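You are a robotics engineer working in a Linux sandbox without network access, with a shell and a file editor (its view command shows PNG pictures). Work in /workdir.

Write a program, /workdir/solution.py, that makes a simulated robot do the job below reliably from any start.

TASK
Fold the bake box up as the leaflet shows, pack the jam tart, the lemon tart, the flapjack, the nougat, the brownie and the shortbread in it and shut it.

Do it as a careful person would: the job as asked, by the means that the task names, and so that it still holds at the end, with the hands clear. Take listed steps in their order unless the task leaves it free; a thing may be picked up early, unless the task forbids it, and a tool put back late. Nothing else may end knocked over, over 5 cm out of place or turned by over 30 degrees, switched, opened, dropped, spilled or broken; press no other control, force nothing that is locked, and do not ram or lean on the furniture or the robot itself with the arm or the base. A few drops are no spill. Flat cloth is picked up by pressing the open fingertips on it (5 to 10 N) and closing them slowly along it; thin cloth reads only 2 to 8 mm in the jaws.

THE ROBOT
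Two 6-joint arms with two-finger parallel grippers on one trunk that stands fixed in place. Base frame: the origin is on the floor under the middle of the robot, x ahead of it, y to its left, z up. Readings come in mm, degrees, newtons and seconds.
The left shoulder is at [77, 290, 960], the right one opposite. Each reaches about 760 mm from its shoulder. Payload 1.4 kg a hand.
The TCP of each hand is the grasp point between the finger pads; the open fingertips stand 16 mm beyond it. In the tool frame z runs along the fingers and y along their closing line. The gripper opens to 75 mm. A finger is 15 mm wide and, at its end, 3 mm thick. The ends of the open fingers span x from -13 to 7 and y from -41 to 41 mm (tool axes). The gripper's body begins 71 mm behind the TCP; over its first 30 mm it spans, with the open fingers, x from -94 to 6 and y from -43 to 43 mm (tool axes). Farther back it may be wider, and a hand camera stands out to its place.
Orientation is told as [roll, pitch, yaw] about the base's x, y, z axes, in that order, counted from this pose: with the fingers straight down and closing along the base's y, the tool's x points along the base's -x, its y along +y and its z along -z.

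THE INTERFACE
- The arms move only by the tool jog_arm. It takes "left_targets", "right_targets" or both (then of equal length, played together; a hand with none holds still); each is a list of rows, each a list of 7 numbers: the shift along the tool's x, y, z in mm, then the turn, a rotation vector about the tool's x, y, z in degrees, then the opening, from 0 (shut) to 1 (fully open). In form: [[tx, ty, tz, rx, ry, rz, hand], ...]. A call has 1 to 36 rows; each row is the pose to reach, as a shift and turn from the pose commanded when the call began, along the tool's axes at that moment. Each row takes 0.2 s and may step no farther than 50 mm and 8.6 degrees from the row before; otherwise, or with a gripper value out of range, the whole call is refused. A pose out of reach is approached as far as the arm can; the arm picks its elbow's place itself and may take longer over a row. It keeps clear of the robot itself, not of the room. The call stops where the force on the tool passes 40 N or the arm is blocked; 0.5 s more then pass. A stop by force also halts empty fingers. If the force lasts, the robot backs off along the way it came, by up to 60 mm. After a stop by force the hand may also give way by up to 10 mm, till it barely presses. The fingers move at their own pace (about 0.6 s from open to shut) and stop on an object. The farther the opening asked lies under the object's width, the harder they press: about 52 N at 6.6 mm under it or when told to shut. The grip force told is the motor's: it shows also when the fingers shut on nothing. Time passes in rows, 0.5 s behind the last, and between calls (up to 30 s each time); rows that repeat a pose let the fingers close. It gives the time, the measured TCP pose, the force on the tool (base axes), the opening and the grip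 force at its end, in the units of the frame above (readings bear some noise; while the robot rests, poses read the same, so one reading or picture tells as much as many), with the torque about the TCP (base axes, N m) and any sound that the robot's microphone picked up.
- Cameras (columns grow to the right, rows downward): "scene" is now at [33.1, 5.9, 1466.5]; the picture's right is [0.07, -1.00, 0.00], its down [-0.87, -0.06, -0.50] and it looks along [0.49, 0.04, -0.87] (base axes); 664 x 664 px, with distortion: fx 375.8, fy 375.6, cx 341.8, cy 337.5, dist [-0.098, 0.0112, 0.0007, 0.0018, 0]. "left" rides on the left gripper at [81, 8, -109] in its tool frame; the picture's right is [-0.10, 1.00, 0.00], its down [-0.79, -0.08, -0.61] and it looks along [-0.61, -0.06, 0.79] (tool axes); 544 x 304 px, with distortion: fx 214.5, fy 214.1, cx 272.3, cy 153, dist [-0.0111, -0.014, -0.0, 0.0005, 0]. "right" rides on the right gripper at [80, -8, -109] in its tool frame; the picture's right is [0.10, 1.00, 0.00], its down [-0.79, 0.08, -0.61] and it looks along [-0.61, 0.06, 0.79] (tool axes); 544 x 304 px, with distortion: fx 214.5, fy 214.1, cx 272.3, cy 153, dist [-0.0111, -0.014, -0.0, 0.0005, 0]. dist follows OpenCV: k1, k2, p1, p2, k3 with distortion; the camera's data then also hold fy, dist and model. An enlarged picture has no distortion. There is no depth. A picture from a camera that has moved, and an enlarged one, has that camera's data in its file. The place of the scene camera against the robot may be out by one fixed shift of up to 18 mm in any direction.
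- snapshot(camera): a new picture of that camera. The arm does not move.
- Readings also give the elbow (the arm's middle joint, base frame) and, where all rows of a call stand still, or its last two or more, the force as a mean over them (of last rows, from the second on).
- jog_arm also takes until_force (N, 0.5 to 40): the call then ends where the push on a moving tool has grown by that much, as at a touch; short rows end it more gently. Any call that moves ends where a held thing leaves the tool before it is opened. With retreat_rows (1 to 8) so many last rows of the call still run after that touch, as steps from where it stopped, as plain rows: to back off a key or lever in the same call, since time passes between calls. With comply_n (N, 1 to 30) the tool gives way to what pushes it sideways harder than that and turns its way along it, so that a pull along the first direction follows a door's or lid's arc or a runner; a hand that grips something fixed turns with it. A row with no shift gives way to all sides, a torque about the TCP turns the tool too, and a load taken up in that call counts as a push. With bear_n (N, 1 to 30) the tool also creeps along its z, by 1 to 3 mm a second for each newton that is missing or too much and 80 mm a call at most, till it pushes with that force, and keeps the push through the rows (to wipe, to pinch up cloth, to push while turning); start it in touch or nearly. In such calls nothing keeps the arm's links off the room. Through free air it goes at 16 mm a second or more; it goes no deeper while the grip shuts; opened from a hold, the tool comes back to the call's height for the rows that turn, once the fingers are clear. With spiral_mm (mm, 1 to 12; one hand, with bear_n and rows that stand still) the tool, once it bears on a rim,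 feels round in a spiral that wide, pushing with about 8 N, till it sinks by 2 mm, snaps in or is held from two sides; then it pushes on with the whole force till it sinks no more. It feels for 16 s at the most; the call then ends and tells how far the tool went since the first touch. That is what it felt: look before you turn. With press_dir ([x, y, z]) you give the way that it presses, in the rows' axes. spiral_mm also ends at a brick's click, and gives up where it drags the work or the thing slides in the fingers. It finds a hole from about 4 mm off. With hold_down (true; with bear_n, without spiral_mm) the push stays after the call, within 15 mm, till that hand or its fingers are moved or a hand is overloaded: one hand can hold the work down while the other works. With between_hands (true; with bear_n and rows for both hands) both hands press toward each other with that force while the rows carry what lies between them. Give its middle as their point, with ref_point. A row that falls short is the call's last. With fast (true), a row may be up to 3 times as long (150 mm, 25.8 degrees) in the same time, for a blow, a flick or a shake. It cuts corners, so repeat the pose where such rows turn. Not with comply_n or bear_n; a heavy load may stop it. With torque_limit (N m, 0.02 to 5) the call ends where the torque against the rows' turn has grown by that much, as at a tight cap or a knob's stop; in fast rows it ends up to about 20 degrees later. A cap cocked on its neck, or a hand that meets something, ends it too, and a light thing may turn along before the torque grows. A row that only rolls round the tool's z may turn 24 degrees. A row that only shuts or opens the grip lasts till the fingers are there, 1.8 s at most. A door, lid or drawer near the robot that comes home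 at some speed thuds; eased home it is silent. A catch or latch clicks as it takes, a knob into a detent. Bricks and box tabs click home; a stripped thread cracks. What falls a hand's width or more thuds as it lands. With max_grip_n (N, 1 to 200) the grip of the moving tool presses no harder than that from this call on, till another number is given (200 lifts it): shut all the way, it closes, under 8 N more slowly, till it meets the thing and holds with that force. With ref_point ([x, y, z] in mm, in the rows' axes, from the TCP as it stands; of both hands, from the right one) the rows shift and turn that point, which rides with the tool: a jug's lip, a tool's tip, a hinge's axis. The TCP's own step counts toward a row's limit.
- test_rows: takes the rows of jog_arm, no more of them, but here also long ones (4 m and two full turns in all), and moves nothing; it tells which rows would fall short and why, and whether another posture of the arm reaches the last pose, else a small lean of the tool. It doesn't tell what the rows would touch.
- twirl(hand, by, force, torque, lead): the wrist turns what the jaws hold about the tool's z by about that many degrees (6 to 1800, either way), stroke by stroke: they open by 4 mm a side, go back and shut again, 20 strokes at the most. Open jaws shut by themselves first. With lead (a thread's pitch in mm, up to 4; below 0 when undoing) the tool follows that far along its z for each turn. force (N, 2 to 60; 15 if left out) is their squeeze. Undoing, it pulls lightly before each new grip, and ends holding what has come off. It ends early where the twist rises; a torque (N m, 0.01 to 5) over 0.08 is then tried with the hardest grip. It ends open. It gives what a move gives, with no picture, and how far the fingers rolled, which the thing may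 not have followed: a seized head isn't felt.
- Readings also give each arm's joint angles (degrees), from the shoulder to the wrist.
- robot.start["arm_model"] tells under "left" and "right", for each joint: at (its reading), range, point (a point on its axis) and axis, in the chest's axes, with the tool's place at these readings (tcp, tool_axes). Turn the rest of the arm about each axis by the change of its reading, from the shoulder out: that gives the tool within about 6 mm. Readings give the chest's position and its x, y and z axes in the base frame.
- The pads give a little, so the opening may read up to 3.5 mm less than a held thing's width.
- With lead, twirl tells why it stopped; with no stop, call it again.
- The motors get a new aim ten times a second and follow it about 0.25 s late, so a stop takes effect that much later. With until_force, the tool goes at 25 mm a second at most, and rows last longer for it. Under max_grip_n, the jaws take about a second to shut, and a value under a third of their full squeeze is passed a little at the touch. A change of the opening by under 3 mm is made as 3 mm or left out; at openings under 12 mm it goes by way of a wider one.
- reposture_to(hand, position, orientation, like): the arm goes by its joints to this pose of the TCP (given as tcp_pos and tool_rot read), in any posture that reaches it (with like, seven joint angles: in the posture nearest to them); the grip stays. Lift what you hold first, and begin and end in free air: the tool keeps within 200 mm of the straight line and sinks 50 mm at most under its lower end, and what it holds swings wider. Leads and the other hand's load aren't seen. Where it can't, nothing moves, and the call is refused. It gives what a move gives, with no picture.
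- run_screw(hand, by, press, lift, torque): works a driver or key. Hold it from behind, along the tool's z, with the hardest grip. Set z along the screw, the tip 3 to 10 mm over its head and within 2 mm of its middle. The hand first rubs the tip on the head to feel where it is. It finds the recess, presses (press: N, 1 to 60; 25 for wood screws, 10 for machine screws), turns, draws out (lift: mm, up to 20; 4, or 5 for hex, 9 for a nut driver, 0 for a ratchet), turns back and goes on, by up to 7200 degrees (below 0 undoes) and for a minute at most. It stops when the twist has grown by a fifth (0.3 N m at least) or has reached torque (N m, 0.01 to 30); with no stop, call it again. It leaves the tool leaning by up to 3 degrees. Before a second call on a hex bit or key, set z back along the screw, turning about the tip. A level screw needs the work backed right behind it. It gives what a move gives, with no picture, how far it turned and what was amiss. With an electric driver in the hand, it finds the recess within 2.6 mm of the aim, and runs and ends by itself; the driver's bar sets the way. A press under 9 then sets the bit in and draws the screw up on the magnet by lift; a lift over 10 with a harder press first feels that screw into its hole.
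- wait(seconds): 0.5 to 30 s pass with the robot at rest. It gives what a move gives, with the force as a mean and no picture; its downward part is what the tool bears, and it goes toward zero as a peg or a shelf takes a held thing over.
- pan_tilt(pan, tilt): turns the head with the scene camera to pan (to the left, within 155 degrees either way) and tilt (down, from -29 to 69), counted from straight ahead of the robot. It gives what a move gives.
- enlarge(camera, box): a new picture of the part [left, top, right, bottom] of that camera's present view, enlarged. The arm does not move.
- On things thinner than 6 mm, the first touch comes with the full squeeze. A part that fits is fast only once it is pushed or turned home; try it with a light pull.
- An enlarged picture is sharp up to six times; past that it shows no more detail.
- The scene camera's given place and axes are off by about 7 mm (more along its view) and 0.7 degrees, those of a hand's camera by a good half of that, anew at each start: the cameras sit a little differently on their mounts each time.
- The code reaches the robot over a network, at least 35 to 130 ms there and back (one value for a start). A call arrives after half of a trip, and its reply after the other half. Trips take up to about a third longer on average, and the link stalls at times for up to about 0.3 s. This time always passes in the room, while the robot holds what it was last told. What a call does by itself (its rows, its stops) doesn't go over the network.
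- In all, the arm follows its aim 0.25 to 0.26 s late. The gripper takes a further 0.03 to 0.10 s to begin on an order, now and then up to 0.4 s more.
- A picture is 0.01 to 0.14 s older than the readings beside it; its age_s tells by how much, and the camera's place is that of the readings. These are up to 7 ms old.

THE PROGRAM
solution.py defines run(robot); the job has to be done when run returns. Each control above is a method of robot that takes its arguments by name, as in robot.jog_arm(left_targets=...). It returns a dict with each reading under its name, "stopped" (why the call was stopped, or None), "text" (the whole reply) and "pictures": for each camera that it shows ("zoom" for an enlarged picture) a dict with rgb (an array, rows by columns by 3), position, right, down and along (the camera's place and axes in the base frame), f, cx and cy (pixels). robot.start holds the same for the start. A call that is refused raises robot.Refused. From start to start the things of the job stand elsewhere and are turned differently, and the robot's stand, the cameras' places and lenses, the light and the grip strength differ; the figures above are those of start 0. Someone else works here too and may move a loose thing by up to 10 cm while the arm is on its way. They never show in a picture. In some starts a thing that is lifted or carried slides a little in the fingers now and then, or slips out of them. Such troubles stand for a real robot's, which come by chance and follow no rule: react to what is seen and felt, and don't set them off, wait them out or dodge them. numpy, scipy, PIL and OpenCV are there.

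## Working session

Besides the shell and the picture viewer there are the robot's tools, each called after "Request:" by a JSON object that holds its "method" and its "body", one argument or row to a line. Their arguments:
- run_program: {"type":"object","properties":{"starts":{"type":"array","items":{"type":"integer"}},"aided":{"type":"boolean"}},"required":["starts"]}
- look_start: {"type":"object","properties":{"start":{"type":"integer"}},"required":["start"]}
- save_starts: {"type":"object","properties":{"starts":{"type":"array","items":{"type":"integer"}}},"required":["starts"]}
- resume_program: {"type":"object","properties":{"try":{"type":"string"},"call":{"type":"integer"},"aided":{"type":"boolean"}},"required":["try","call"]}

Start 0 reads:
time_s: 0.0
left_tcp_pos: [311.0, 120.6, 953.9]
left_tool_rot: [-0.6, 0.0, 0.0]
left_force: [-0.3, -0.2, -0.2]
left_ft_torque: [-0.02, -0.02, 0.0]
left_finger_gap: 75.0
left_finger_force: 0.1
left_joint angles: [31.1, 15.9, 0.0, 92.3, 71.4, 89.5, 31.0]
left_elbow: [138.9, 251.9, 1214.1]
right_tcp_pos: [242.0, -487.0, 987.2]
right_tool_rot: [-0.8, -0.2, -0.1]
right_force: [-1.1, -0.3, 0.0]
right_ft_torque: [-0.02, 0.0, -0.03]
right_finger_gap: 75.0
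right_finger_force: 0.0
right_joint angles: [-39.4, 4.0, 0.0, 98.8, 76.5, 90.5, -39.3]
right_elbow: [90.2, -323.9, 1223.0]
chest position: [0.1, -0.0, 959.9]
chest axes: [[1.0, 0.0, 0.0], [0.0, 1.0, 0.0], [0.0, 0.0, 1.0]]
head pan, tilt: [4.3, 60.3]
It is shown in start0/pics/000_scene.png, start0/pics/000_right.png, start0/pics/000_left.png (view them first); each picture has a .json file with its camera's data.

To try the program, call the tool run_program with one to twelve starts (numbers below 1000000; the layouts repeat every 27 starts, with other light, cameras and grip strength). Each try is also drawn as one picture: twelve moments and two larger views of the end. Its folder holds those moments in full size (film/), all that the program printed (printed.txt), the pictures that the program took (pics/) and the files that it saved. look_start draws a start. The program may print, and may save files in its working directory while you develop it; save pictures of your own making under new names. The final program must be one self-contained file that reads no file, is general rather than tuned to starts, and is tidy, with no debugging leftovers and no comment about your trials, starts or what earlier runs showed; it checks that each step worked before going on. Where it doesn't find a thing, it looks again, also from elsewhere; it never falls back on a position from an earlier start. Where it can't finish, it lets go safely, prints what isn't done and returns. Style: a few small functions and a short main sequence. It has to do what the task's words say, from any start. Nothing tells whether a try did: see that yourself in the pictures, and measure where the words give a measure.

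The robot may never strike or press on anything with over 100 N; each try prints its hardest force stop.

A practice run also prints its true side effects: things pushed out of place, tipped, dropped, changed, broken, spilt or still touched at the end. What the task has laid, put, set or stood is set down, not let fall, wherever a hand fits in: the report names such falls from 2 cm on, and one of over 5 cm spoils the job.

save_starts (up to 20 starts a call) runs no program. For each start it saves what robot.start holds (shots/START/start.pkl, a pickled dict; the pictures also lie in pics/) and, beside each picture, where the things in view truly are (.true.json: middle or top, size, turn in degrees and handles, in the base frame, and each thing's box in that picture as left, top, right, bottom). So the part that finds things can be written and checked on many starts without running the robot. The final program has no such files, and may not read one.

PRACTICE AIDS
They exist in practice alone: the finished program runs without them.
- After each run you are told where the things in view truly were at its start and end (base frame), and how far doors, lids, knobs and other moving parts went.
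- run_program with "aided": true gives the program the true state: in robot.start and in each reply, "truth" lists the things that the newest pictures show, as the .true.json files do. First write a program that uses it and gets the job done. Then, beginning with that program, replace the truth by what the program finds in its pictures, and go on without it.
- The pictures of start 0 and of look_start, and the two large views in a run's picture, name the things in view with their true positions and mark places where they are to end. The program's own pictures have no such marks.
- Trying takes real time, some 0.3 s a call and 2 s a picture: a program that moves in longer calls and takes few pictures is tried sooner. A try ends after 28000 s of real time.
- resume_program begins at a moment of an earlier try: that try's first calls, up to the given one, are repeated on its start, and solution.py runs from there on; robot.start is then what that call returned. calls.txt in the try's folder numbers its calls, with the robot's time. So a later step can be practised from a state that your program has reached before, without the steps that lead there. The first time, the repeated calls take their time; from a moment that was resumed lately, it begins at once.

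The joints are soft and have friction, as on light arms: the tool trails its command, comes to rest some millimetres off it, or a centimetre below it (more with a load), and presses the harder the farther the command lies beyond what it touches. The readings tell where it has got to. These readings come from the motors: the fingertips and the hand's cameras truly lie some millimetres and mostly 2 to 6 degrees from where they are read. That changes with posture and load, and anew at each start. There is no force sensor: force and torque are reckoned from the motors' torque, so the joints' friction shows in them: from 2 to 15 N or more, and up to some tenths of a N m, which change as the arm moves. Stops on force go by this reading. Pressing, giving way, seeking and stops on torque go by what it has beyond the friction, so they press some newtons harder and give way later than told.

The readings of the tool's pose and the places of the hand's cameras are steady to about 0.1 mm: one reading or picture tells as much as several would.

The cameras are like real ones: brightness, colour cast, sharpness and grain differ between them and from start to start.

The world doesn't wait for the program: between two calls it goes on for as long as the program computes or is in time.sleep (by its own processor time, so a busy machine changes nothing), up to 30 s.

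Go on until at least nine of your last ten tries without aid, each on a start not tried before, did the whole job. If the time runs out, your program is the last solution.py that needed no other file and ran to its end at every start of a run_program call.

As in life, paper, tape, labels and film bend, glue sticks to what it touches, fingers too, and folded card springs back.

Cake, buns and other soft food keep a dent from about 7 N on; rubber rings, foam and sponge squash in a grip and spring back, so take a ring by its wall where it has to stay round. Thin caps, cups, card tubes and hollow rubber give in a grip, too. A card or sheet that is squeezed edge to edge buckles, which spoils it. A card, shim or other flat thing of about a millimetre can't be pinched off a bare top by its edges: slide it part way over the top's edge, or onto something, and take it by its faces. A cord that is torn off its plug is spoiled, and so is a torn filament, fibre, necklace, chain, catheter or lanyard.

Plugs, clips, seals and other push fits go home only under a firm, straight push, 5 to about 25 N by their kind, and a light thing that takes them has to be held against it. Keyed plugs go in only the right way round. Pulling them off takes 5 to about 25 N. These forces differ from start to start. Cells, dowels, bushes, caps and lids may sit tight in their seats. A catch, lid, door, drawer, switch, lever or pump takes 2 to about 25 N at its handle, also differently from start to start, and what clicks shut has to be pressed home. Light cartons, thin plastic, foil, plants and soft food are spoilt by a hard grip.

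```bash
cd /workdir; ls -laR . | head -50; cat start0/pics/*.json; nproc; free -g; python3 -c "import cv2, scipy, numpy; print(cv2.__version__, scipy.__version__, numpy.__version__)"
```

```text
.:
total 16
drwxr-xr-x  4 agent agent 4096 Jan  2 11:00 .
drwxr-xr-x 22 root  root  4096 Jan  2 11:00 ..
drwxr-xr-x  2 agent agent 4096 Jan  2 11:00 pics
drwxr-xr-x  3 agent agent 4096 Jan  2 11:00 start0

./pics:
total 8
drwxr-xr-x 2 agent agent 4096 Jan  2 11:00 .
drwxr-xr-x 4 agent agent 4096 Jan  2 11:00 ..

./start0:
total 12
drwxr-xr-x 3 agent agent 4096 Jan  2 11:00 .
drwxr-xr-x 4 agent agent 4096 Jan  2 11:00 ..
drwxr-xr-x 2 agent agent 4096 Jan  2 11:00 pics

./start0/pics:
total 1088
drwxr-xr-x 2 agent agent   4096 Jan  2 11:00 .
drwxr-xr-x 3 agent agent   4096 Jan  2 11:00 ..
-rw-r--r-- 1 agent agent    273 Jan  1  1970 000_left.json
-rw-r--r-- 1 agent agent 227231 Jan  1  1970 000_left.png
-rw-r--r-- 1 agent agent    274 Jan  1  1970 000_right.json
-rw-r--r-- 1 agent agent 223512 Jan  1  1970 000_right.png
-rw-r--r-- 1 agent agent    269 Jan  1  1970 000_scene.json
-rw-r--r-- 1 agent agent 636643 Jan  1  1970 000_scene.png
{"position": [231.2, 129.4, 1063.9], "right": [0.0998, 0.995, -0.0101], "down": [0.7863, -0.0726, 0.6137], "along": [0.6098, -0.0692, -0.7895], "f": 214.5, "cx": 272.3, "cy": 153.0, "fy": 214.1, "dist": [-0.0111, -0.014, -0.0, 0.0005, 0], "model": "radial", "age_s": 0.053}{"position": [160.5, -492.5, 1096.2], "right": [-0.0948, 0.9954, -0.0145], "down": [0.7845, 0.0837, 0.6145], "along": [0.6129, 0.0469, -0.7888], "f": 214.5, "cx": 272.3, "cy": 153.0, "fy": 214.1, "dist": [-0.0111, -0.014, -0.0, 0.0005, 0], "model": "radial", "age_s": 0.033}{"position": [33.1, 5.9, 1466.5], "right": [0.0744, -0.9972, 0.0], "down": [-0.8659, -0.0646, -0.496], "along":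 [0.4947, 0.0369, -0.8683], "f": 375.8, "cx": 341.8, "cy": 337.5, "fy": 375.6, "dist": [-0.098, 0.0112, 0.0007, 0.0018, 0], "model": "radial", "age_s": 0.048}2
               total        used        free      shared  buff/cache   available
Mem:               3           0           3           0           0           3
Swap:              0           0           0
4.12.0 1.16.1 2.3.5
```

View /workdir/start0/pics/000_scene.png

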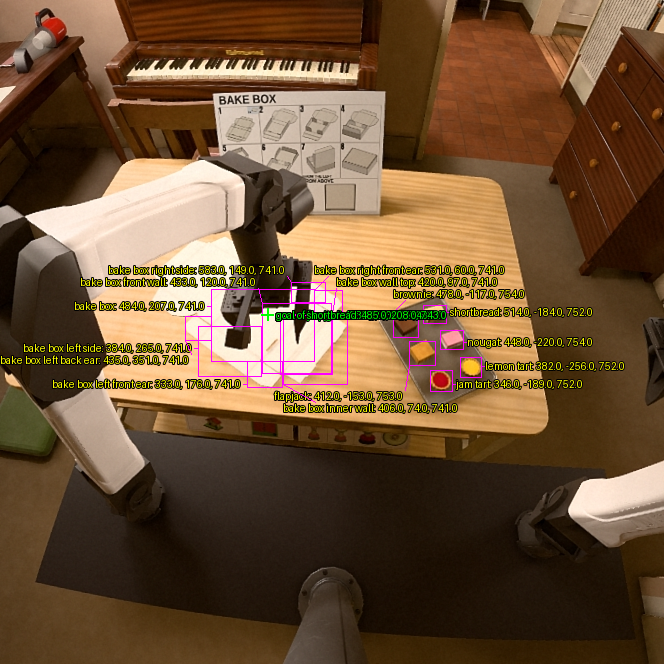

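View /workdir/start0/pics/000_right.png

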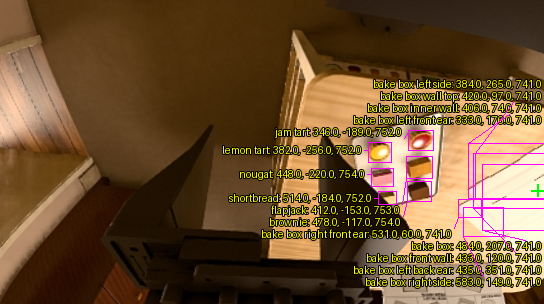

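View /workdir/start0/pics/000_left.png

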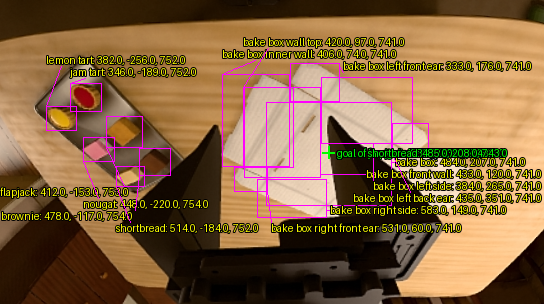

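Request:
{"method": "save_starts", "body": {
  "starts": [0,1,2,3,4,5,6,7,8,9,10,11,12,13,14,15,16,17,18,19]
}}

```text
shots/0: start.pkl, pics/000_scene.true.json, pics/000_right.true.json, pics/000_left.true.json
shots/1: start.pkl, pics/000_scene.true.json, pics/000_right.true.json, pics/000_left.true.json
shots/2: start.pkl, pics/000_scene.true.json, pics/000_right.true.json, pics/000_left.true.json
shots/3: start.pkl, pics/000_scene.true.json, pics/000_right.true.json, pics/000_left.true.json
shots/4: start.pkl, pics/000_scene.true.json, pics/000_right.true.json, pics/000_left.true.json
shots/5: start.pkl, pics/000_scene.true.json, pics/000_right.true.json, pics/000_left.true.json
shots/6: start.pkl, pics/000_scene.true.json, pics/000_right.true.json, pics/000_left.true.json
shots/7: start.pkl, pics/000_scene.true.json, pics/000_right.true.json, pics/000_left.true.json
shots/8: start.pkl, pics/000_scene.true.json, pics/000_right.true.json, pics/000_left.true.json
shots/9: start.pkl, pics/000_scene.true.json, pics/000_right.true.json, pics/000_left.true.json
shots/10: start.pkl, pics/000_scene.true.json, pics/000_right.true.json, pics/000_left.true.json
shots/11: start.pkl, pics/000_scene.true.json, pics/000_right.true.json, pics/000_left.true.json
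shots/12: start.pkl, pics/000_scene.true.json, pics/000_right.true.json, pics/000_left.true.json
shots/13: start.pkl, pics/000_scene.true.json, pics/000_right.true.json, pics/000_left.true.json
shots/14: start.pkl, pics/000_scene.true.json, pics/000_right.true.json, pics/000_left.true.json
shots/15: start.pkl, pics/000_scene.true.json, pics/000_right.true.json, pics/000_left.true.json
shots/16: start.pkl, pics/000_scene.true.json, pics/000_right.true.json, pics/000_left.true.json
shots/17: start.pkl, pics/000_scene.true.json, pics/000_right.true.json, pics/000_left.true.json
shots/18: start.pkl, pics/000_scene.true.json, pics/000_right.true.json, pics/000_left.true.json
shots/19: start.pkl, pics/000_scene.true.json, pics/000_right.true.json, pics/000_left.true.json
```

Request:
{"method": "save_starts", "body": {
  "starts": [20,21,22,23,24,25,26,27,28,29]
}}

```text
shots/20: start.pkl, pics/000_scene.true.json, pics/000_right.true.json, pics/000_left.true.json
shots/21: start.pkl, pics/000_scene.true.json, pics/000_right.true.json, pics/000_left.true.json
shots/22: start.pkl, pics/000_scene.true.json, pics/000_right.true.json, pics/000_left.true.json
shots/23: start.pkl, pics/000_scene.true.json, pics/000_right.true.json, pics/000_left.true.json
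shots/24: start.pkl, pics/000_scene.true.json, pics/000_right.true.json, pics/000_left.true.json
shots/25: start.pkl, pics/000_scene.true.json, pics/000_right.true.json, pics/000_left.true.json
shots/26: start.pkl, pics/000_scene.true.json, pics/000_right.true.json, pics/000_left.true.json
shots/27: start.pkl, pics/000_scene.true.json, pics/000_right.true.json, pics/000_left.true.json
shots/28: start.pkl, pics/000_scene.true.json, pics/000_right.true.json, pics/000_left.true.json
shots/29: start.pkl, pics/000_scene.true.json, pics/000_right.true.json, pics/000_left.true.json
```

```bash
cd /workdir; ls -R shots/0; cat shots/0/pics/000_scene.true.json; echo; python3 -c "
import pickle
d=pickle.load(open('shots/0/start.pkl','rb'))
for k,v in d.items():
    if k=='pictures':
        for c,p in v.items(): print(c,{a:(b if a!='rgb' else b.shape) for a,b in p.items()})
    else: print(k,repr(v))
"
```

```text
shots/0:
pics
start.pkl

shots/0/pics:
000_left.json
000_left.png
000_left.true.json
000_right.json
000_right.png
000_right.true.json
000_scene.json
000_scene.png
000_scene.true.json
{"time_s": 0.0, "things": [{"name": "bake box", "centre": [484.0, 207.0, 741.0], "size": [183.0, 153.0, 3.0], "yaw": -30.0, "tilt": 0, "foot_top_z": [740.0, 743.0], "box": [211, 289, 314, 361]}, {"name": "jam tart", "centre": [346.0, -189.0, 752.0], "size": [42.0, 41.0, 17.0], "yaw": -56.0, "tilt": 0, "foot_top_z": [744.0, 761.0], "box": [430, 370, 452, 391]}, {"name": "bake box inside", "top": [485.0, 208.0, 743.0], "size": [156.0, 116.0], "yaw": -30.0}, {"name": "lemon tart", "centre": [382.0, -256.0, 752.0], "size": [42.0, 41.0, 17.0], "yaw": -68.0, "tilt": 0, "foot_top_z": [744.0, 761.0], "box": [460, 357, 481, 377]}, {"name": "flapjack", "centre": [412.0, -153.0, 753.0], "size": [42.0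, 36.0, 18.0], "yaw": -57.0, "tilt": 0, "foot_top_z": [744.0, 762.0], "box": [409, 341, 435, 365]}, {"name": "nougat", "centre": [448.0, -220.0, 754.0], "size": [40.0, 30.0, 20.0], "yaw": -64.0, "tilt": 0, "foot_top_z": [744.0, 764.0], "box": [440, 330, 463, 349]}, {"name": "brownie", "centre": [478.0, -117.0, 754.0], "size": [38.0, 38.0, 20.0], "yaw": -53.0, "tilt": 0, "foot_top_z": [744.0, 764.0], "box": [393, 312, 418, 337]}, {"name": "shortbread", "centre": [514.0, -184.0, 752.0], "size": [44.0, 28.0, 17.0], "yaw": -66.0, "tilt": 0, "foot_top_z": [744.0, 761.0], "box": [423, 305, 446, 323]}, {"name": "bake box left front ear", "centre": [333.0, 176.0, 741.0], "handles": [[330.0, 152.0, 741.0]], "moves": "turns", "axis": [-0.86, 0.5, 0.0], "pivot": [347.0, 202.0, 741.0], "now": -0.0, "shut_open": [90.0, 0.0], "box": [247, 361, 282, 387]}, {"name": "bake box inner wall", "centre": [406.0, 74.0, 741.0], "handles": [[399.0, 61.0, 741.0]], "moves": "turns", "axis": [-0.86, 0.5, 0.0], "pivot": [418.0, 94.0, 741.0], "now": 0.0, "shut_open": [90.0, 0.0], "box": [283, 315, 347, 384]}, {"name": "bake box wall top", "centre": [420.0, 97.0, 741.0], "moves": "turns", "axis": [-0.86, 0.5, 0.0], "pivot": [421.0, 100.0, 741.0], "now": -0.0, "shut_open": [90.0, 0.0], "box": [280, 314, 332, 374]}, {"name": "bake box front wall", "centre": [433.0, 120.0, 741.0], "moves": "turns", "axis": [-0.86, 0.5, 0.0], "pivot": [445.0, 141.0, 741.0], "now": -0.0, "shut_open": [90.0, 0.0], "box": [262, 303, 331, 373]}, {"name": "bake box left side", "centre": [384.0, 265.0, 741.0], "moves": "turns", "axis": [0.5, 0.86, 0.0], "pivot": [405.0, 253.0, 741.0], "now": 0.0, "shut_open": [90.0, 0.0], "box": [198, 326, 261, 376]}, {"name": "bake box right front ear", "centre": [531.0, 60.0, 741.0], "handles":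 [[516.0, 43.0, 741.0]], "moves": "turns", "axis": [-0.86, 0.5, 0.0], "pivot": [547.0, 85.0, 741.0], "now": -0.0, "shut_open": [90.0, 0.0], "box": [314, 290, 342, 314]}, {"name": "bake box left back ear", "centre": [435.0, 351.0, 741.0], "handles": [[453.0, 363.0, 741.0]], "moves": "turns", "axis": [0.86, -0.5, 0.0], "pivot": [421.0, 328.0, 741.0], "now": 0.0, "shut_open": [90.0, 0.0], "box": [185, 316, 211, 340]}, {"name": "bake box right side", "centre": [583.0, 149.0, 741.0], "moves": "turns", "axis": [-0.5, -0.86, 0.0], "pivot": [563.0, 161.0, 741.0], "now": 0.0, "shut_open": [90.0, 0.0], "box": [291, 282, 325, 302]}]}
stopped None
text 'time_s: 0.0\nleft_tcp_pos: [311.0, 120.6, 953.9]\nleft_tool_rot: [-0.6, 0.0, 0.0]\nleft_force: [-0.3, -0.2, -0.2]\nleft_ft_torque: [-0.02, -0.02, 0.0]\nleft_finger_gap: 75.0\nleft_finger_force: 0.1\nleft_joint angles: [31.1, 15.9, 0.0, 92.3, 71.4, 89.5, 31.0]\nleft_elbow: [138.9, 251.9, 1214.1]\nright_tcp_pos: [242.0, -487.0, 987.2]\nright_tool_rot: [-0.8, -0.2, -0.1]\nright_force: [-1.1, -0.3, 0.0]\nright_ft_torque: [-0.02, 0.0, -0.03]\nright_finger_gap: 75.0\nright_finger_force: 0.0\nright_joint angles: [-39.4, 4.0, 0.0, 98.8, 76.5, 90.5, -39.3]\nright_elbow: [90.2, -323.9, 1223.0]\nchest position: [0.1, -0.0, 959.9]\nchest axes: [[1.0, 0.0, 0.0], [0.0, 1.0, 0.0], [0.0, 0.0, 1.0]]\nhead pan, tilt: [4.3, 60.3]'
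time_s 0.0
left_tcp_pos [311.0, 120.6, 953.9]
left_tool_rot [-0.6, 0.0, 0.0]
left_force [-0.3, -0.2, -0.2]
left_ft_torque [-0.02, -0.02, 0.0]
left_finger_gap 75.0
left_finger_force 0.1
left_joint angles [31.1, 15.9, 0.0, 92.3, 71.4, 89.5, 31.0]
left_elbow [138.9, 251.9, 1214.1]
right_tcp_pos [242.0, -487.0, 987.2]
right_tool_rot [-0.8, -0.2, -0.1]
right_force [-1.1, -0.3, 0.0]
right_ft_torque [-0.02, 0.0, -0.03]
right_finger_gap 75.0
right_finger_force 0.0
right_joint angles [-39.4, 4.0, 0.0, 98.8, 76.5, 90.5, -39.3]
right_elbow [90.2, -323.9, 1223.0]
chest position [0.1, -0.0, 959.9]
chest axes [[1.0, 0.0, 0.0], [0.0, 1.0, 0.0], [0.0, 0.0, 1.0]]
head pan, tilt [4.3, 60.3]
scene {'position': array([  33.1,    5.9, 1466.5]), 'right': array([ 0.0744, -0.9972,  0.    ]), 'down': array([-0.8659, -0.0646, -0.496 ]), 'along': array([ 0.4947,  0.0369, -0.8683]), 'f': 375.8, 'cx': 341.8, 'cy': 337.5, 'fy': 375.6, 'dist': array([-0.098 ,  0.0112,  0.0007,  0.0018,  0.    ]), 'model': 'radial', 'age_s': 0.048, 'rgb': (664, 664, 3)}
right {'position': array([ 160.5, -492.5, 1096.2]), 'right': array([-0.0948,  0.9954, -0.0145]), 'down': array([0.7845, 0.0837, 0.6145]), 'along': array([ 0.6129,  0.0469, -0.7888]), 'f': 214.5, 'cx': 272.3, 'cy': 153.0, 'fy': 214.1, 'dist': array([-0.0111, -0.014 , -0.    ,  0.0005,  0.    ]), 'model': 'radial', 'age_s': 0.033, 'rgb': (304, 544, 3)}
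left {'position': array([ 231.2,  129.4, 1063.9]), 'right': array([ 0.0998,  0.995 , -0.0101]), 'down': array([ 0.7863, -0.0726,  0.6137]), 'along': array([ 0.6098, -0.0692, -0.7895]), 'f': 214.5, 'cx': 272.3, 'cy': 153.0, 'fy': 214.1, 'dist': array([-0.0111, -0.014 , -0.    ,  0.0005,  0.    ]), 'model': 'radial', 'age_s': 0.053, 'rgb': (304, 544, 3)}
arm_model {'left': {'at': [31.08, 15.92, 0.0, 92.34, 71.43, 89.52, 31.03], 'range': [[-148.0, 173.0], [-88.0, 118.0], [0.0, 0.0], [2.0, 175.0], [-88.0, 88.0], [2.0, 178.0], [-118.0, 118.0]], 'point': [[60.0, 300.0, -40.9], [77.1, 289.7, 0.0], [77.1, 289.7, 0.0], [139.1, 252.3, 253.9], [354.5, 122.5, 234.1], [388.7, 101.9, 160.3], [354.9, 121.9, 124.8]], 'axis': [[0.0, 0.0, -1.0], [0.5162, 0.8565, 0.0], [0.0, 0.0, 0.0], [0.5162, 0.8565, 0.0], [0.5162, 0.8565, 0.0], [0.8565, -0.5162, 0.0054], [-0.0003, 0.01, 1.0]], 'slides': [False, False, False, False, False, False, False], 'tcp': [310.9, 120.7, -6.2], 'tool_axes': [[-1.0, 0.0008, -0.0003], [0.0009, 1.0, -0.01], [0.0003, -0.01, -1.0]]}, 'right': {'at': [-39.38, 3.98, 0.0, 98.81, 76.53, 90.47, -39.31], 'range': [[-148.0, 173.0], [-88.0, 118.0], [0.0, 0.0], [2.0, 175.0], [-88.0, 88.0], [2.0, 178.0], [-118.0, 118.0]], 'point': [[60.0, -300.0, -40.9], [75.5, -312.7, 0.0], [75.5, -312.7, 0.0], [89.6, -324.3, 263.4], [284.6, -484.3, 267.7], [315.8, -509.9, 194.1], [285.4, -485.4, 158.4]], 'axis': [[0.0, 0.0, 1.0], [0.6344, 0.773, 0.0], [0.0, 0.0, 0.0], [0.6344, 0.773, 0.0], [0.6344, 0.773, 0.0], [-0.773, 0.6344, -0.0119], [0.0039, -0.0139, -0.9999]], 'slides': [False, False, False, False, False, False, False], 'tcp': [241.9, -487.1, 27.2], 'tool_axes': [[-1.0, 0.0012, -0.004], [0.0012, 0.9999, -0.0139], [0.0039, -0.0139, -0.9999]]}}
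```

```bash
cd /workdir; mkdir -p my; python3 -c "
import cv2, numpy as np
ims=[cv2.imread(f'shots/{i}/pics/000_scene.png') for i in range(27)]
for k in range(3):
    rows=[np.hstack([im[40:480,60:640] for im in ims[k*9+r*3:k*9+r*3+3]]) for r in range(3)]
    cv2.imwrite(f'my/m{k}.jpg',np.vstack(rows))
"
```

```text
(no output)
```

View /workdir/my/m0.jpg

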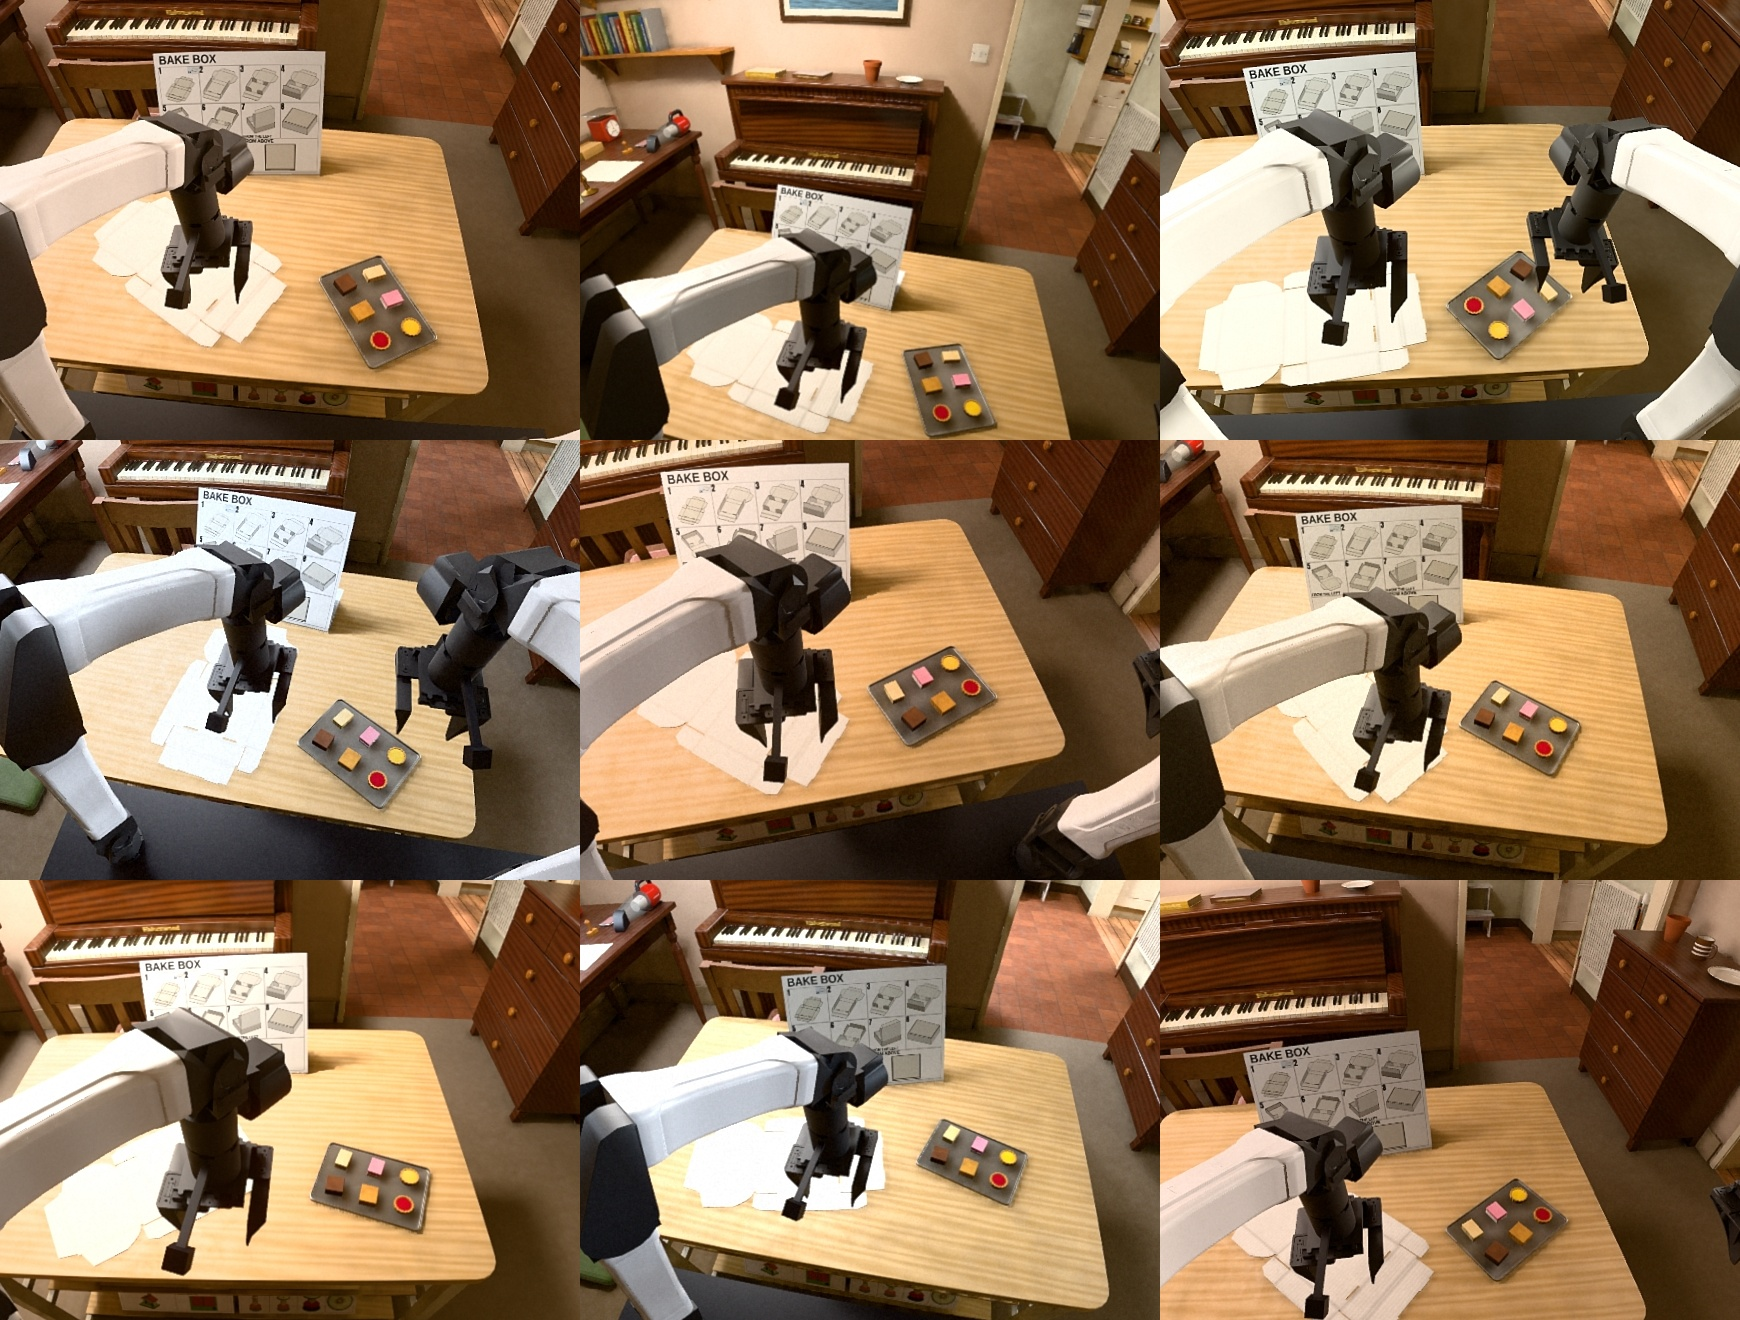

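View /workdir/my/m1.jpg

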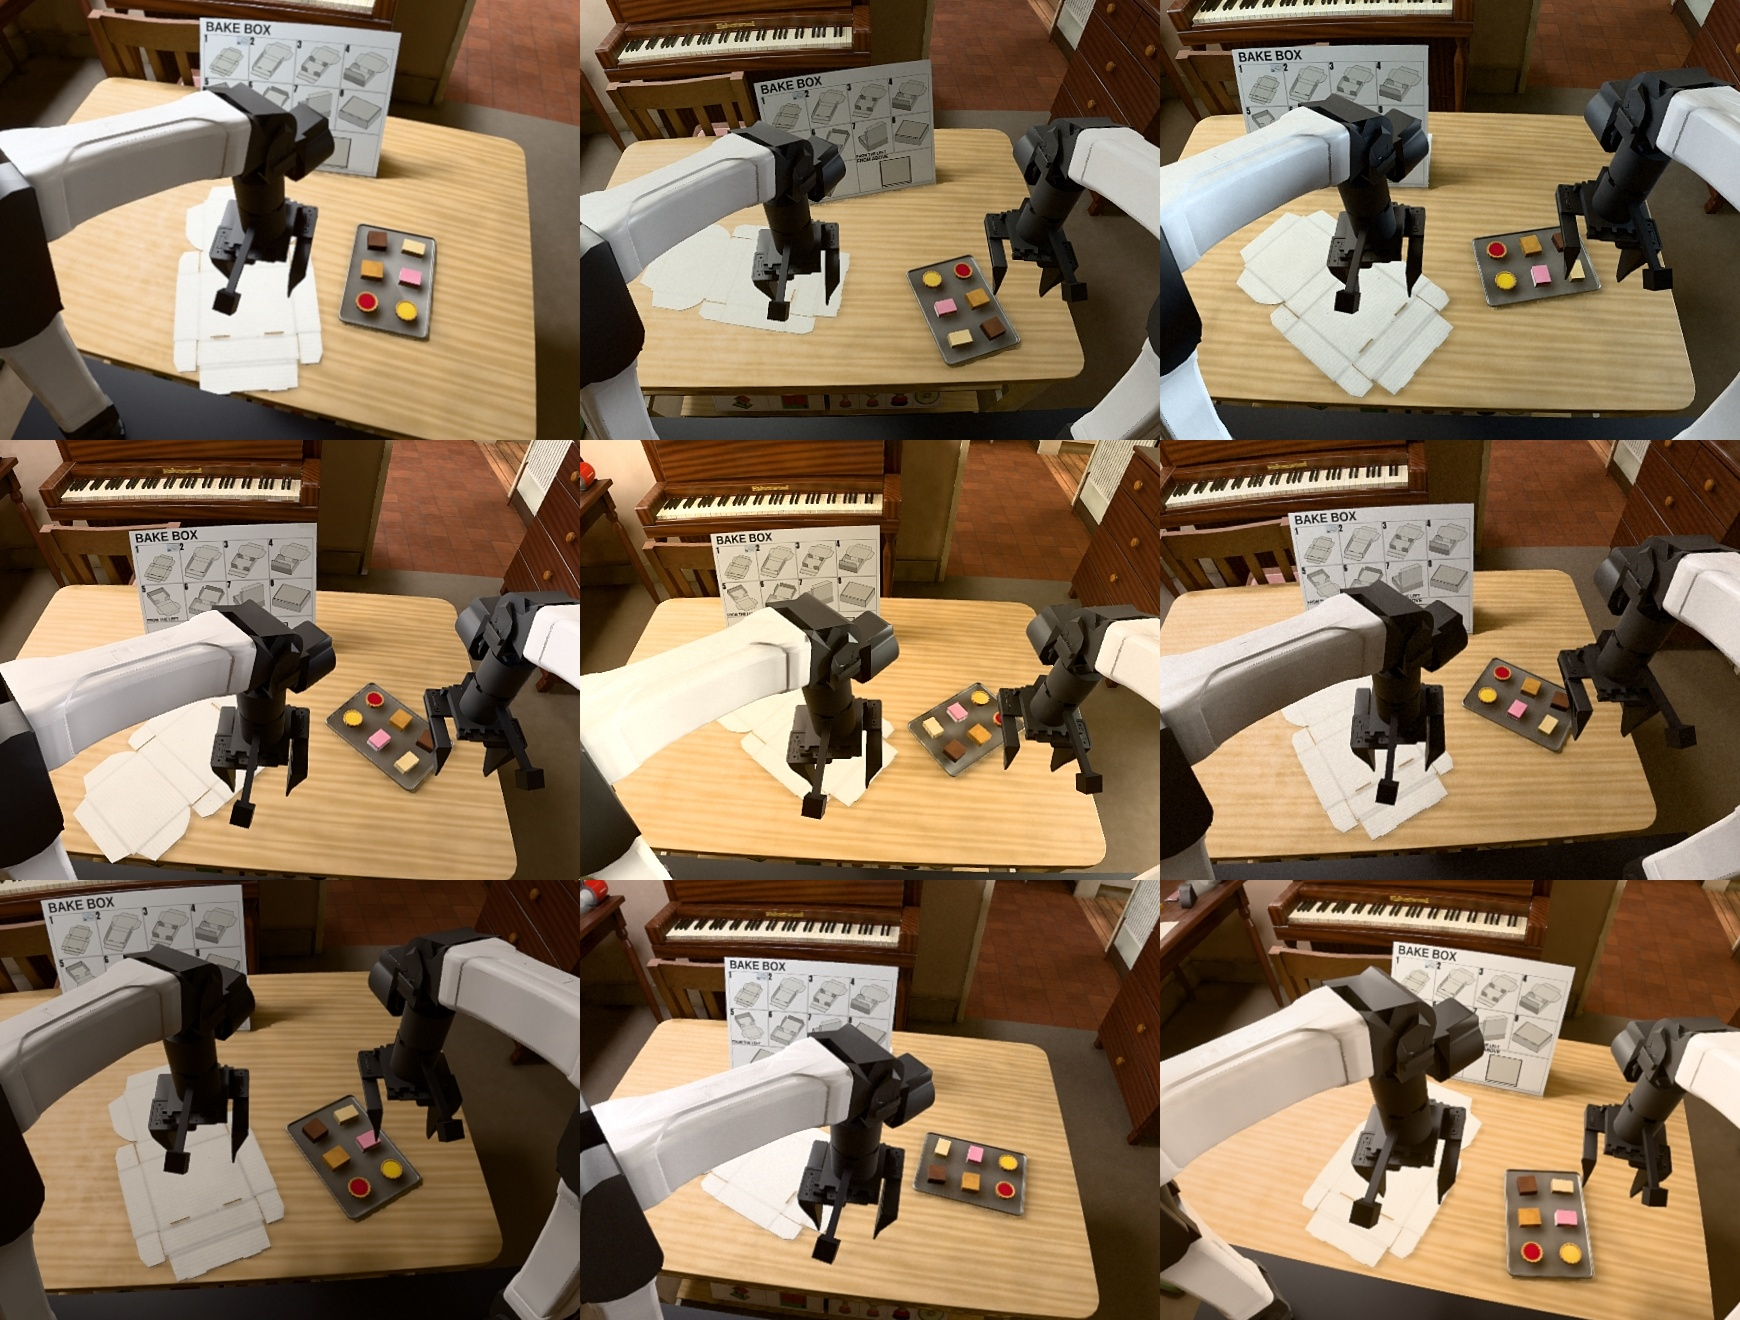

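View /workdir/my/m2.jpg

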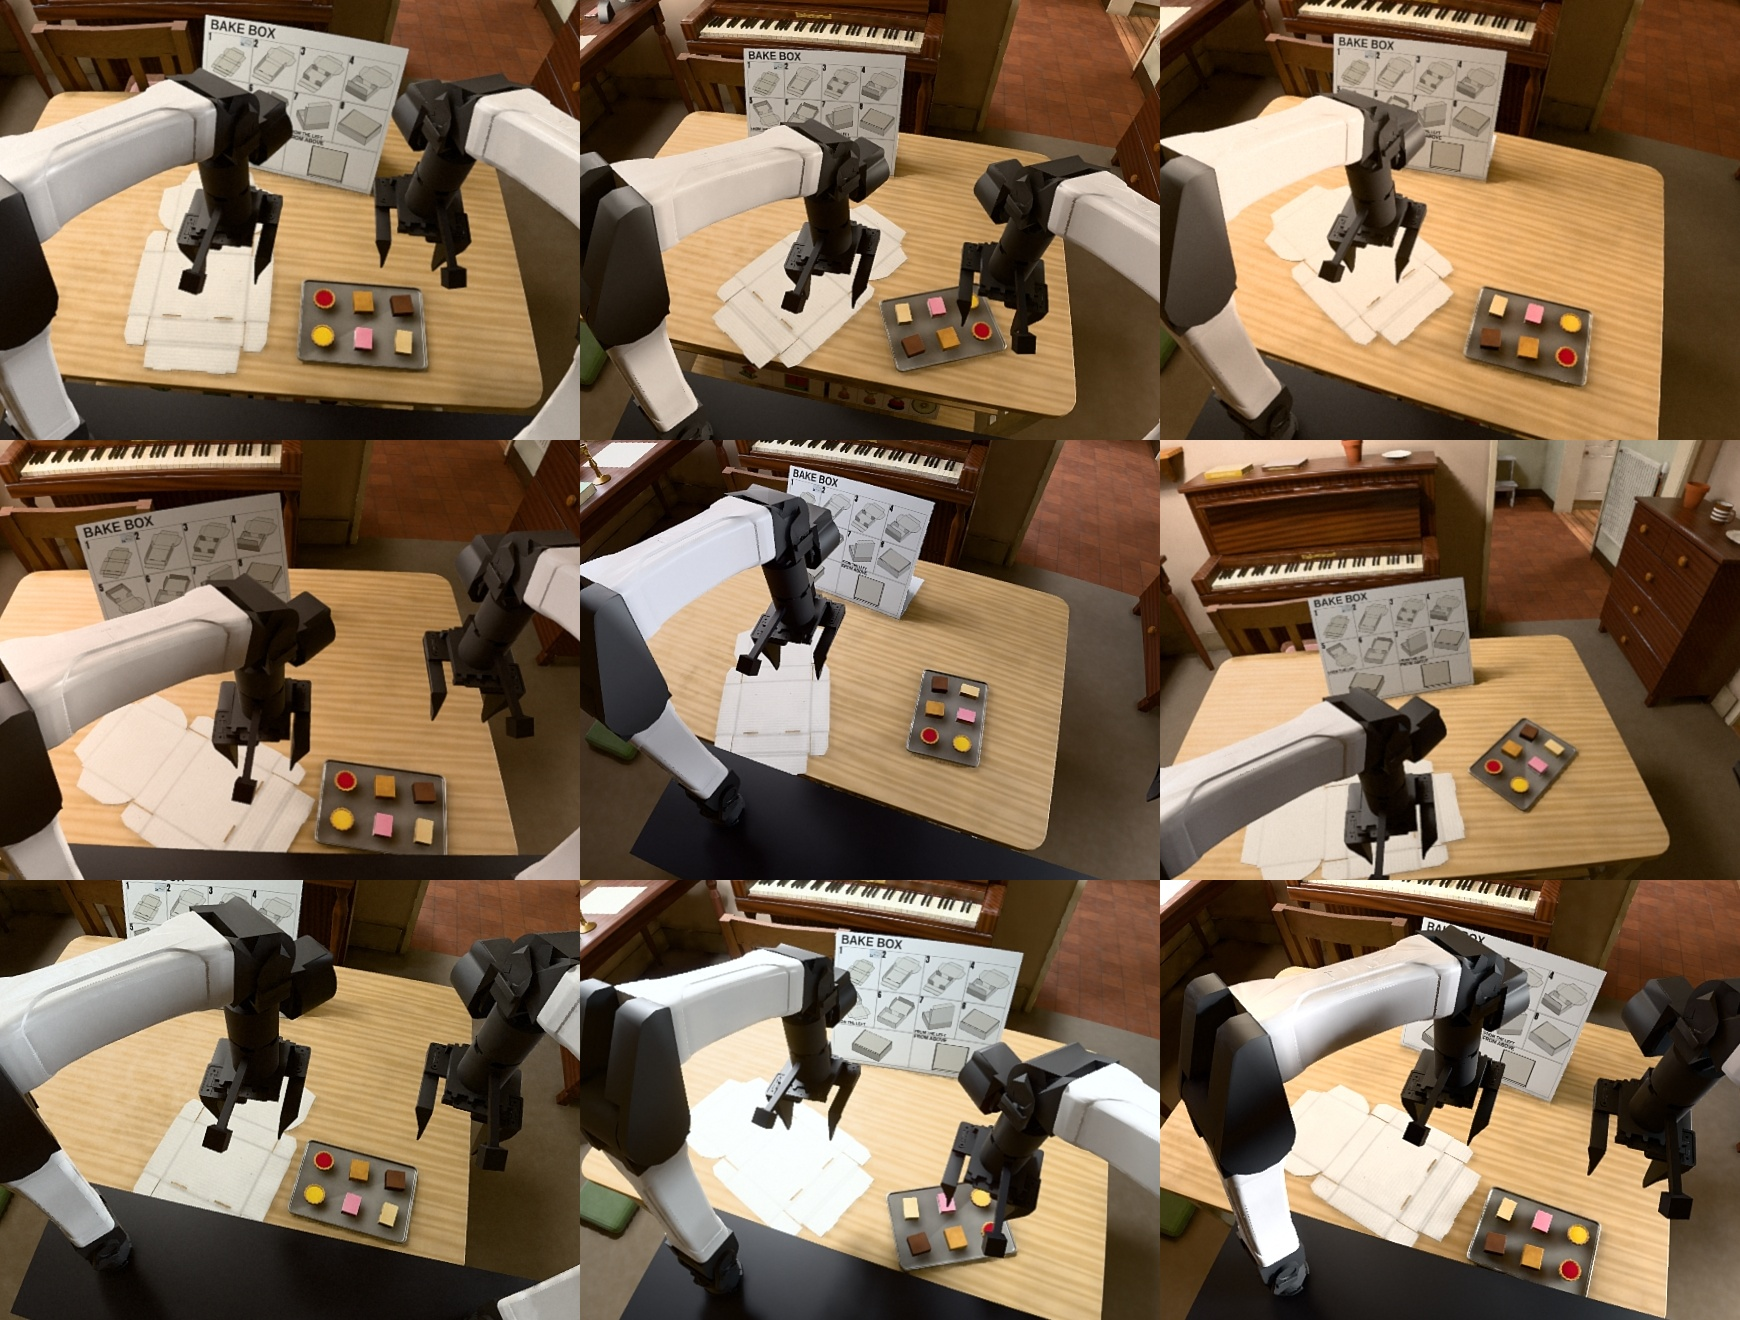

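```bash
cd /workdir; python3 -c "
import json
for i in range(30):
    t=json.load(open(f'shots/{i}/pics/000_scene.true.json'))['things']
    d={x['name']:x for x in t}
    b=d.get('bake box')
    import pickle
    s=pickle.load(open(f'shots/{i}/start.pkl','rb'))
    print(i,b and (b['centre'],b['size'],b['yaw']), d.get('bake box front wall',{}).get('axis'), d.get('flapjack',{}).get('centre'), s['left_tcp_pos'], s['right_tcp_pos'], s['head pan, tilt'], s['chest position'])
"
cat > solution.py <<'EOF'
import numpy as np, json
def run(robot):
    r=robot.jog_arm(left_targets=[[10*k,40*k,-5*k,0,0,0,1] for k in range(1,9)])
    print(r['text'])
    print(json.dumps(r.get('truth')))
    print(r['pictures'].keys())
    r=robot.snapshot(camera='scene')
    print(r['text'])
    robot.enlarge(camera='scene',box=[210,85,390,220])
    robot.enlarge(camera='scene',box=[210,100,300,180])
    robot.enlarge(camera='scene',box=[295,100,385,180])
    r=robot.enlarge(camera='scene',box=[140,220,360,400])
    print(r['text'])
    print({k:v for k,v in r['pictures']['zoom'].items() if k!='rgb'})
EOF
```

```text
0 ([484.0, 207.0, 741.0], [183.0, 153.0, 3.0], -30.0) [-0.86, 0.5, 0.0] [412.0, -153.0, 753.0] [311.0, 120.6, 953.9] [242.0, -487.0, 987.2] [4.3, 60.3] [0.1, -0.0, 959.9]
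1 ([486.0, 248.0, 741.0], [183.0, 153.0, 3.0], -9.0) [-0.99, 0.16, 0.0] [501.0, -89.0, 753.0] [310.2, 121.7, 977.8] [261.2, -464.1, 974.8] [11.6, 45.1] [-0.0, -0.1, 960.1]
2 ([393.0, 192.0, 741.0], [183.0, 153.0, 3.0], 7.0) [-0.99, -0.12, 0.0] [444.0, -157.0, 753.0] [260.8, 80.2, 1000.8] [326.6, -220.9, 953.2] [-3.0, 61.0] [0.2, 0.1, 960.0]
3 ([417.0, 239.0, 741.0], [183.0, 153.0, 3.0], -98.0) [0.14, 0.99, 0.0] [335.0, -81.0, 753.0] [305.1, 125.1, 953.6] [290.8, -163.4, 1003.6] [9.9, 63.8] [-0.1, 0.0, 960.0]
4 ([462.0, 114.0, 741.0], [183.0, 153.0, 3.0], -40.0) [-0.77, 0.64, 0.0] [410.0, -277.0, 753.0] [273.0, 26.4, 978.1] [189.3, -521.3, 982.9] [-10.7, 64.2] [0.0, -0.0, 959.9]
5 ([499.0, 242.0, 741.0], [183.0, 153.0, 3.0], -39.0) [-0.78, 0.63, 0.0] [520.0, -89.0, 753.0] [312.4, 117.9, 953.5] [264.6, -458.6, 1004.0] [6.8, 58.0] [0.2, 0.1, 960.0]
6 ([559.0, 244.0, 741.0], [183.0, 153.0, 3.0], 32.0) [-0.84, -0.54, 0.0] [484.0, -174.0, 753.0] [262.3, 83.0, 1013.9] [309.7, -548.5, 953.6] [0.6, 56.1] [0.0, 0.1, 960.1]
7 ([506.0, 220.0, 741.0], [183.0, 153.0, 3.0], 11.0) [-0.98, -0.19, 0.0] [541.0, -160.0, 753.0] [307.5, 118.5, 954.2] [311.6, -545.8, 953.9] [10.1, 58.2] [-0.2, -0.0, 960.1]
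8 ([478.0, 137.0, 741.0], [183.0, 153.0, 3.0], -43.0) [-0.73, 0.68, 0.0] [483.0, -250.0, 753.0] [322.5, 92.8, 953.5] [276.2, -575.1, 954.5] [-7.4, 50.1] [0.1, -0.1, 960.0]
9 ([374.0, 188.0, 741.0], [183.0, 153.0, 3.0], -71.0) [-0.32, 0.95, 0.0] [499.0, -38.0, 753.0] [306.1, 129.7, 953.8] [265.4, -455.5, 999.6] [14.7, 62.0] [0.1, 0.0, 960.1]
10 ([517.0, 205.0, 741.0], [183.0, 153.0, 3.0], -11.0) [-0.98, 0.18, 0.0] [432.0, -259.0, 753.0] [325.0, 85.2, 953.2] [336.0, -262.6, 953.7] [-1.5, 59.9] [-0.1, -0.1, 959.9]
11 ([394.0, 178.0, 741.0], [183.0, 153.0, 3.0], -37.0) [-0.79, 0.61, 0.0] [543.0, -174.0, 753.0] [322.4, 94.0, 953.4] [338.5, -206.0, 985.1] [2.0, 61.7] [-0.0, -0.1, 960.0]
12 ([469.0, 206.0, 741.0], [183.0, 153.0, 3.0], 51.0) [-0.63, -0.78, 0.0] [542.0, -215.0, 753.0] [268.2, 56.2, 953.9] [319.9, -234.7, 953.6] [4.0, 58.6] [0.1, 0.2, 960.2]
13 ([485.0, 149.0, 741.0], [183.0, 153.0, 3.0], -37.0) [-0.8, 0.61, 0.0] [491.0, -229.0, 753.0] [264.2, 66.3, 979.7] [313.4, -239.6, 953.2] [2.6, 58.6] [0.2, 0.1, 959.9]
14 ([415.0, 113.0, 741.0], [183.0, 153.0, 3.0], -61.0) [-0.49, 0.87, 0.0] [548.0, -260.0, 753.0] [273.3, 24.0, 954.1] [292.0, -268.6, 991.2] [-4.0, 59.4] [0.1, -0.0, 959.9]
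15 ([397.0, 143.0, 741.0], [183.0, 153.0, 3.0], -72.0) [-0.31, 0.95, 0.0] [421.0, -129.0, 753.0] [325.7, 84.0, 953.5] [348.0, -187.1, 953.2] [-3.5, 62.2] [-0.1, 0.0, 960.0]
16 ([517.0, 256.0, 741.0], [183.0, 153.0, 3.0], -24.0) [-0.91, 0.41, 0.0] [520.0, -170.0, 753.0] [269.7, 53.9, 984.4] [240.4, -487.9, 988.4] [6.4, 56.6] [0.0, 0.2, 960.0]
17 ([397.0, 229.0, 741.0], [183.0, 153.0, 3.0], -106.0) [0.28, 0.96, 0.0] [366.0, -92.0, 753.0] [248.3, 113.3, 1022.8] [352.5, -179.9, 953.1] [11.8, 60.9] [-0.0, 0.1, 960.0]
18 ([405.0, 189.0, 741.0], [183.0, 153.0, 3.0], -89.0) [-0.02, 1.0, 0.0] [384.0, -129.0, 753.0] [320.0, 95.8, 954.1] [359.2, -163.7, 953.2] [4.1, 64.0] [0.1, 0.0, 960.0]
19 ([422.0, 251.0, 741.0], [183.0, 153.0, 3.0], -122.0) [0.53, 0.85, 0.0] [368.0, -96.0, 753.0] [307.8, 126.4, 952.9] [309.1, -125.1, 953.1] [11.2, 59.4] [-0.0, 0.0, 959.9]
20 ([447.0, 318.0, 741.0], [183.0, 153.0, 3.0], -27.0) [-0.89, 0.46, 0.0] [358.0, -51.0, 753.0] [324.5, 226.2, 953.1] [288.9, -427.5, 992.7] [16.8, 60.9] [-0.1, 0.2, 960.0]
21 ([297.0, 150.0, 741.0], [183.0, 153.0, 3.0], -28.0) [-0.88, 0.47, 0.0] [313.0, -176.0, 753.0] [270.2, 48.3, 953.9] [343.5, -244.2, 974.0] [1.9, 61.1] [0.0, -0.0, 960.0]
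22 ([335.0, 365.0, 741.0], [183.0, 153.0, 3.0], -68.0) [-0.37, 0.93, 0.0] [455.0, -11.0, 753.0] [306.1, 244.1, 997.0] [289.3, -417.2, 974.5] [20.0, 64.9] [0.1, 0.1, 960.0]
23 ([453.0, 111.0, 741.0], [183.0, 153.0, 3.0], 4.0) [-1.0, -0.08, 0.0] [599.0, -215.0, 753.0] [267.4, 51.4, 954.2] [220.4, -504.0, 995.3] [-5.4, 49.8] [-0.1, -0.0, 959.9]
24 ([287.0, 206.0, 741.0], [183.0, 153.0, 3.0], -101.0) [0.19, 0.98, 0.0] [337.0, -85.0, 753.0] [254.2, 99.3, 1006.6] [291.9, -164.5, 1014.7] [12.3, 68.1] [0.0, -0.0, 960.0]
25 ([348.0, 329.0, 741.0], [183.0, 153.0, 3.0], -21.0) [-0.93, 0.36, 0.0] [286.0, -61.0, 753.0] [320.2, 234.8, 953.8] [267.7, -57.6, 953.6] [18.8, 62.9] [0.2, 0.0, 960.0]
26 ([345.0, 235.0, 741.0], [183.0, 153.0, 3.0], -15.0) [-0.97, 0.26, 0.0] [235.0, -93.0, 753.0] [316.6, 110.7, 987.0] [299.7, -146.9, 1021.7] [16.5, 64.0] [0.2, 0.0, 960.0]
27 ([484.0, 207.0, 741.0], [183.0, 153.0, 3.0], -30.0) [-0.86, 0.5, 0.0] [412.0, -153.0, 753.0] [268.2, 56.1, 954.1] [327.2, -221.1, 953.3] [6.3, 57.8] [0.1, 0.0, 959.8]
28 ([486.0, 249.0, 741.0], [183.0, 153.0, 3.0], -9.0) [-0.99, 0.16, 0.0] [501.0, -89.0, 753.0] [307.4, 128.3, 979.6] [307.2, -131.9, 981.9] [5.8, 57.5] [0.0, 0.0, 959.9]
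29 ([393.0, 192.0, 741.0], [183.0, 153.0, 3.0], 7.0) [-0.99, -0.12, 0.0] [444.0, -157.0, 753.0] [258.8, 86.2, 1000.3] [325.0, -223.3, 1010.8] [-5.9, 60.0] [-0.2, 0.1, 959.9]
```

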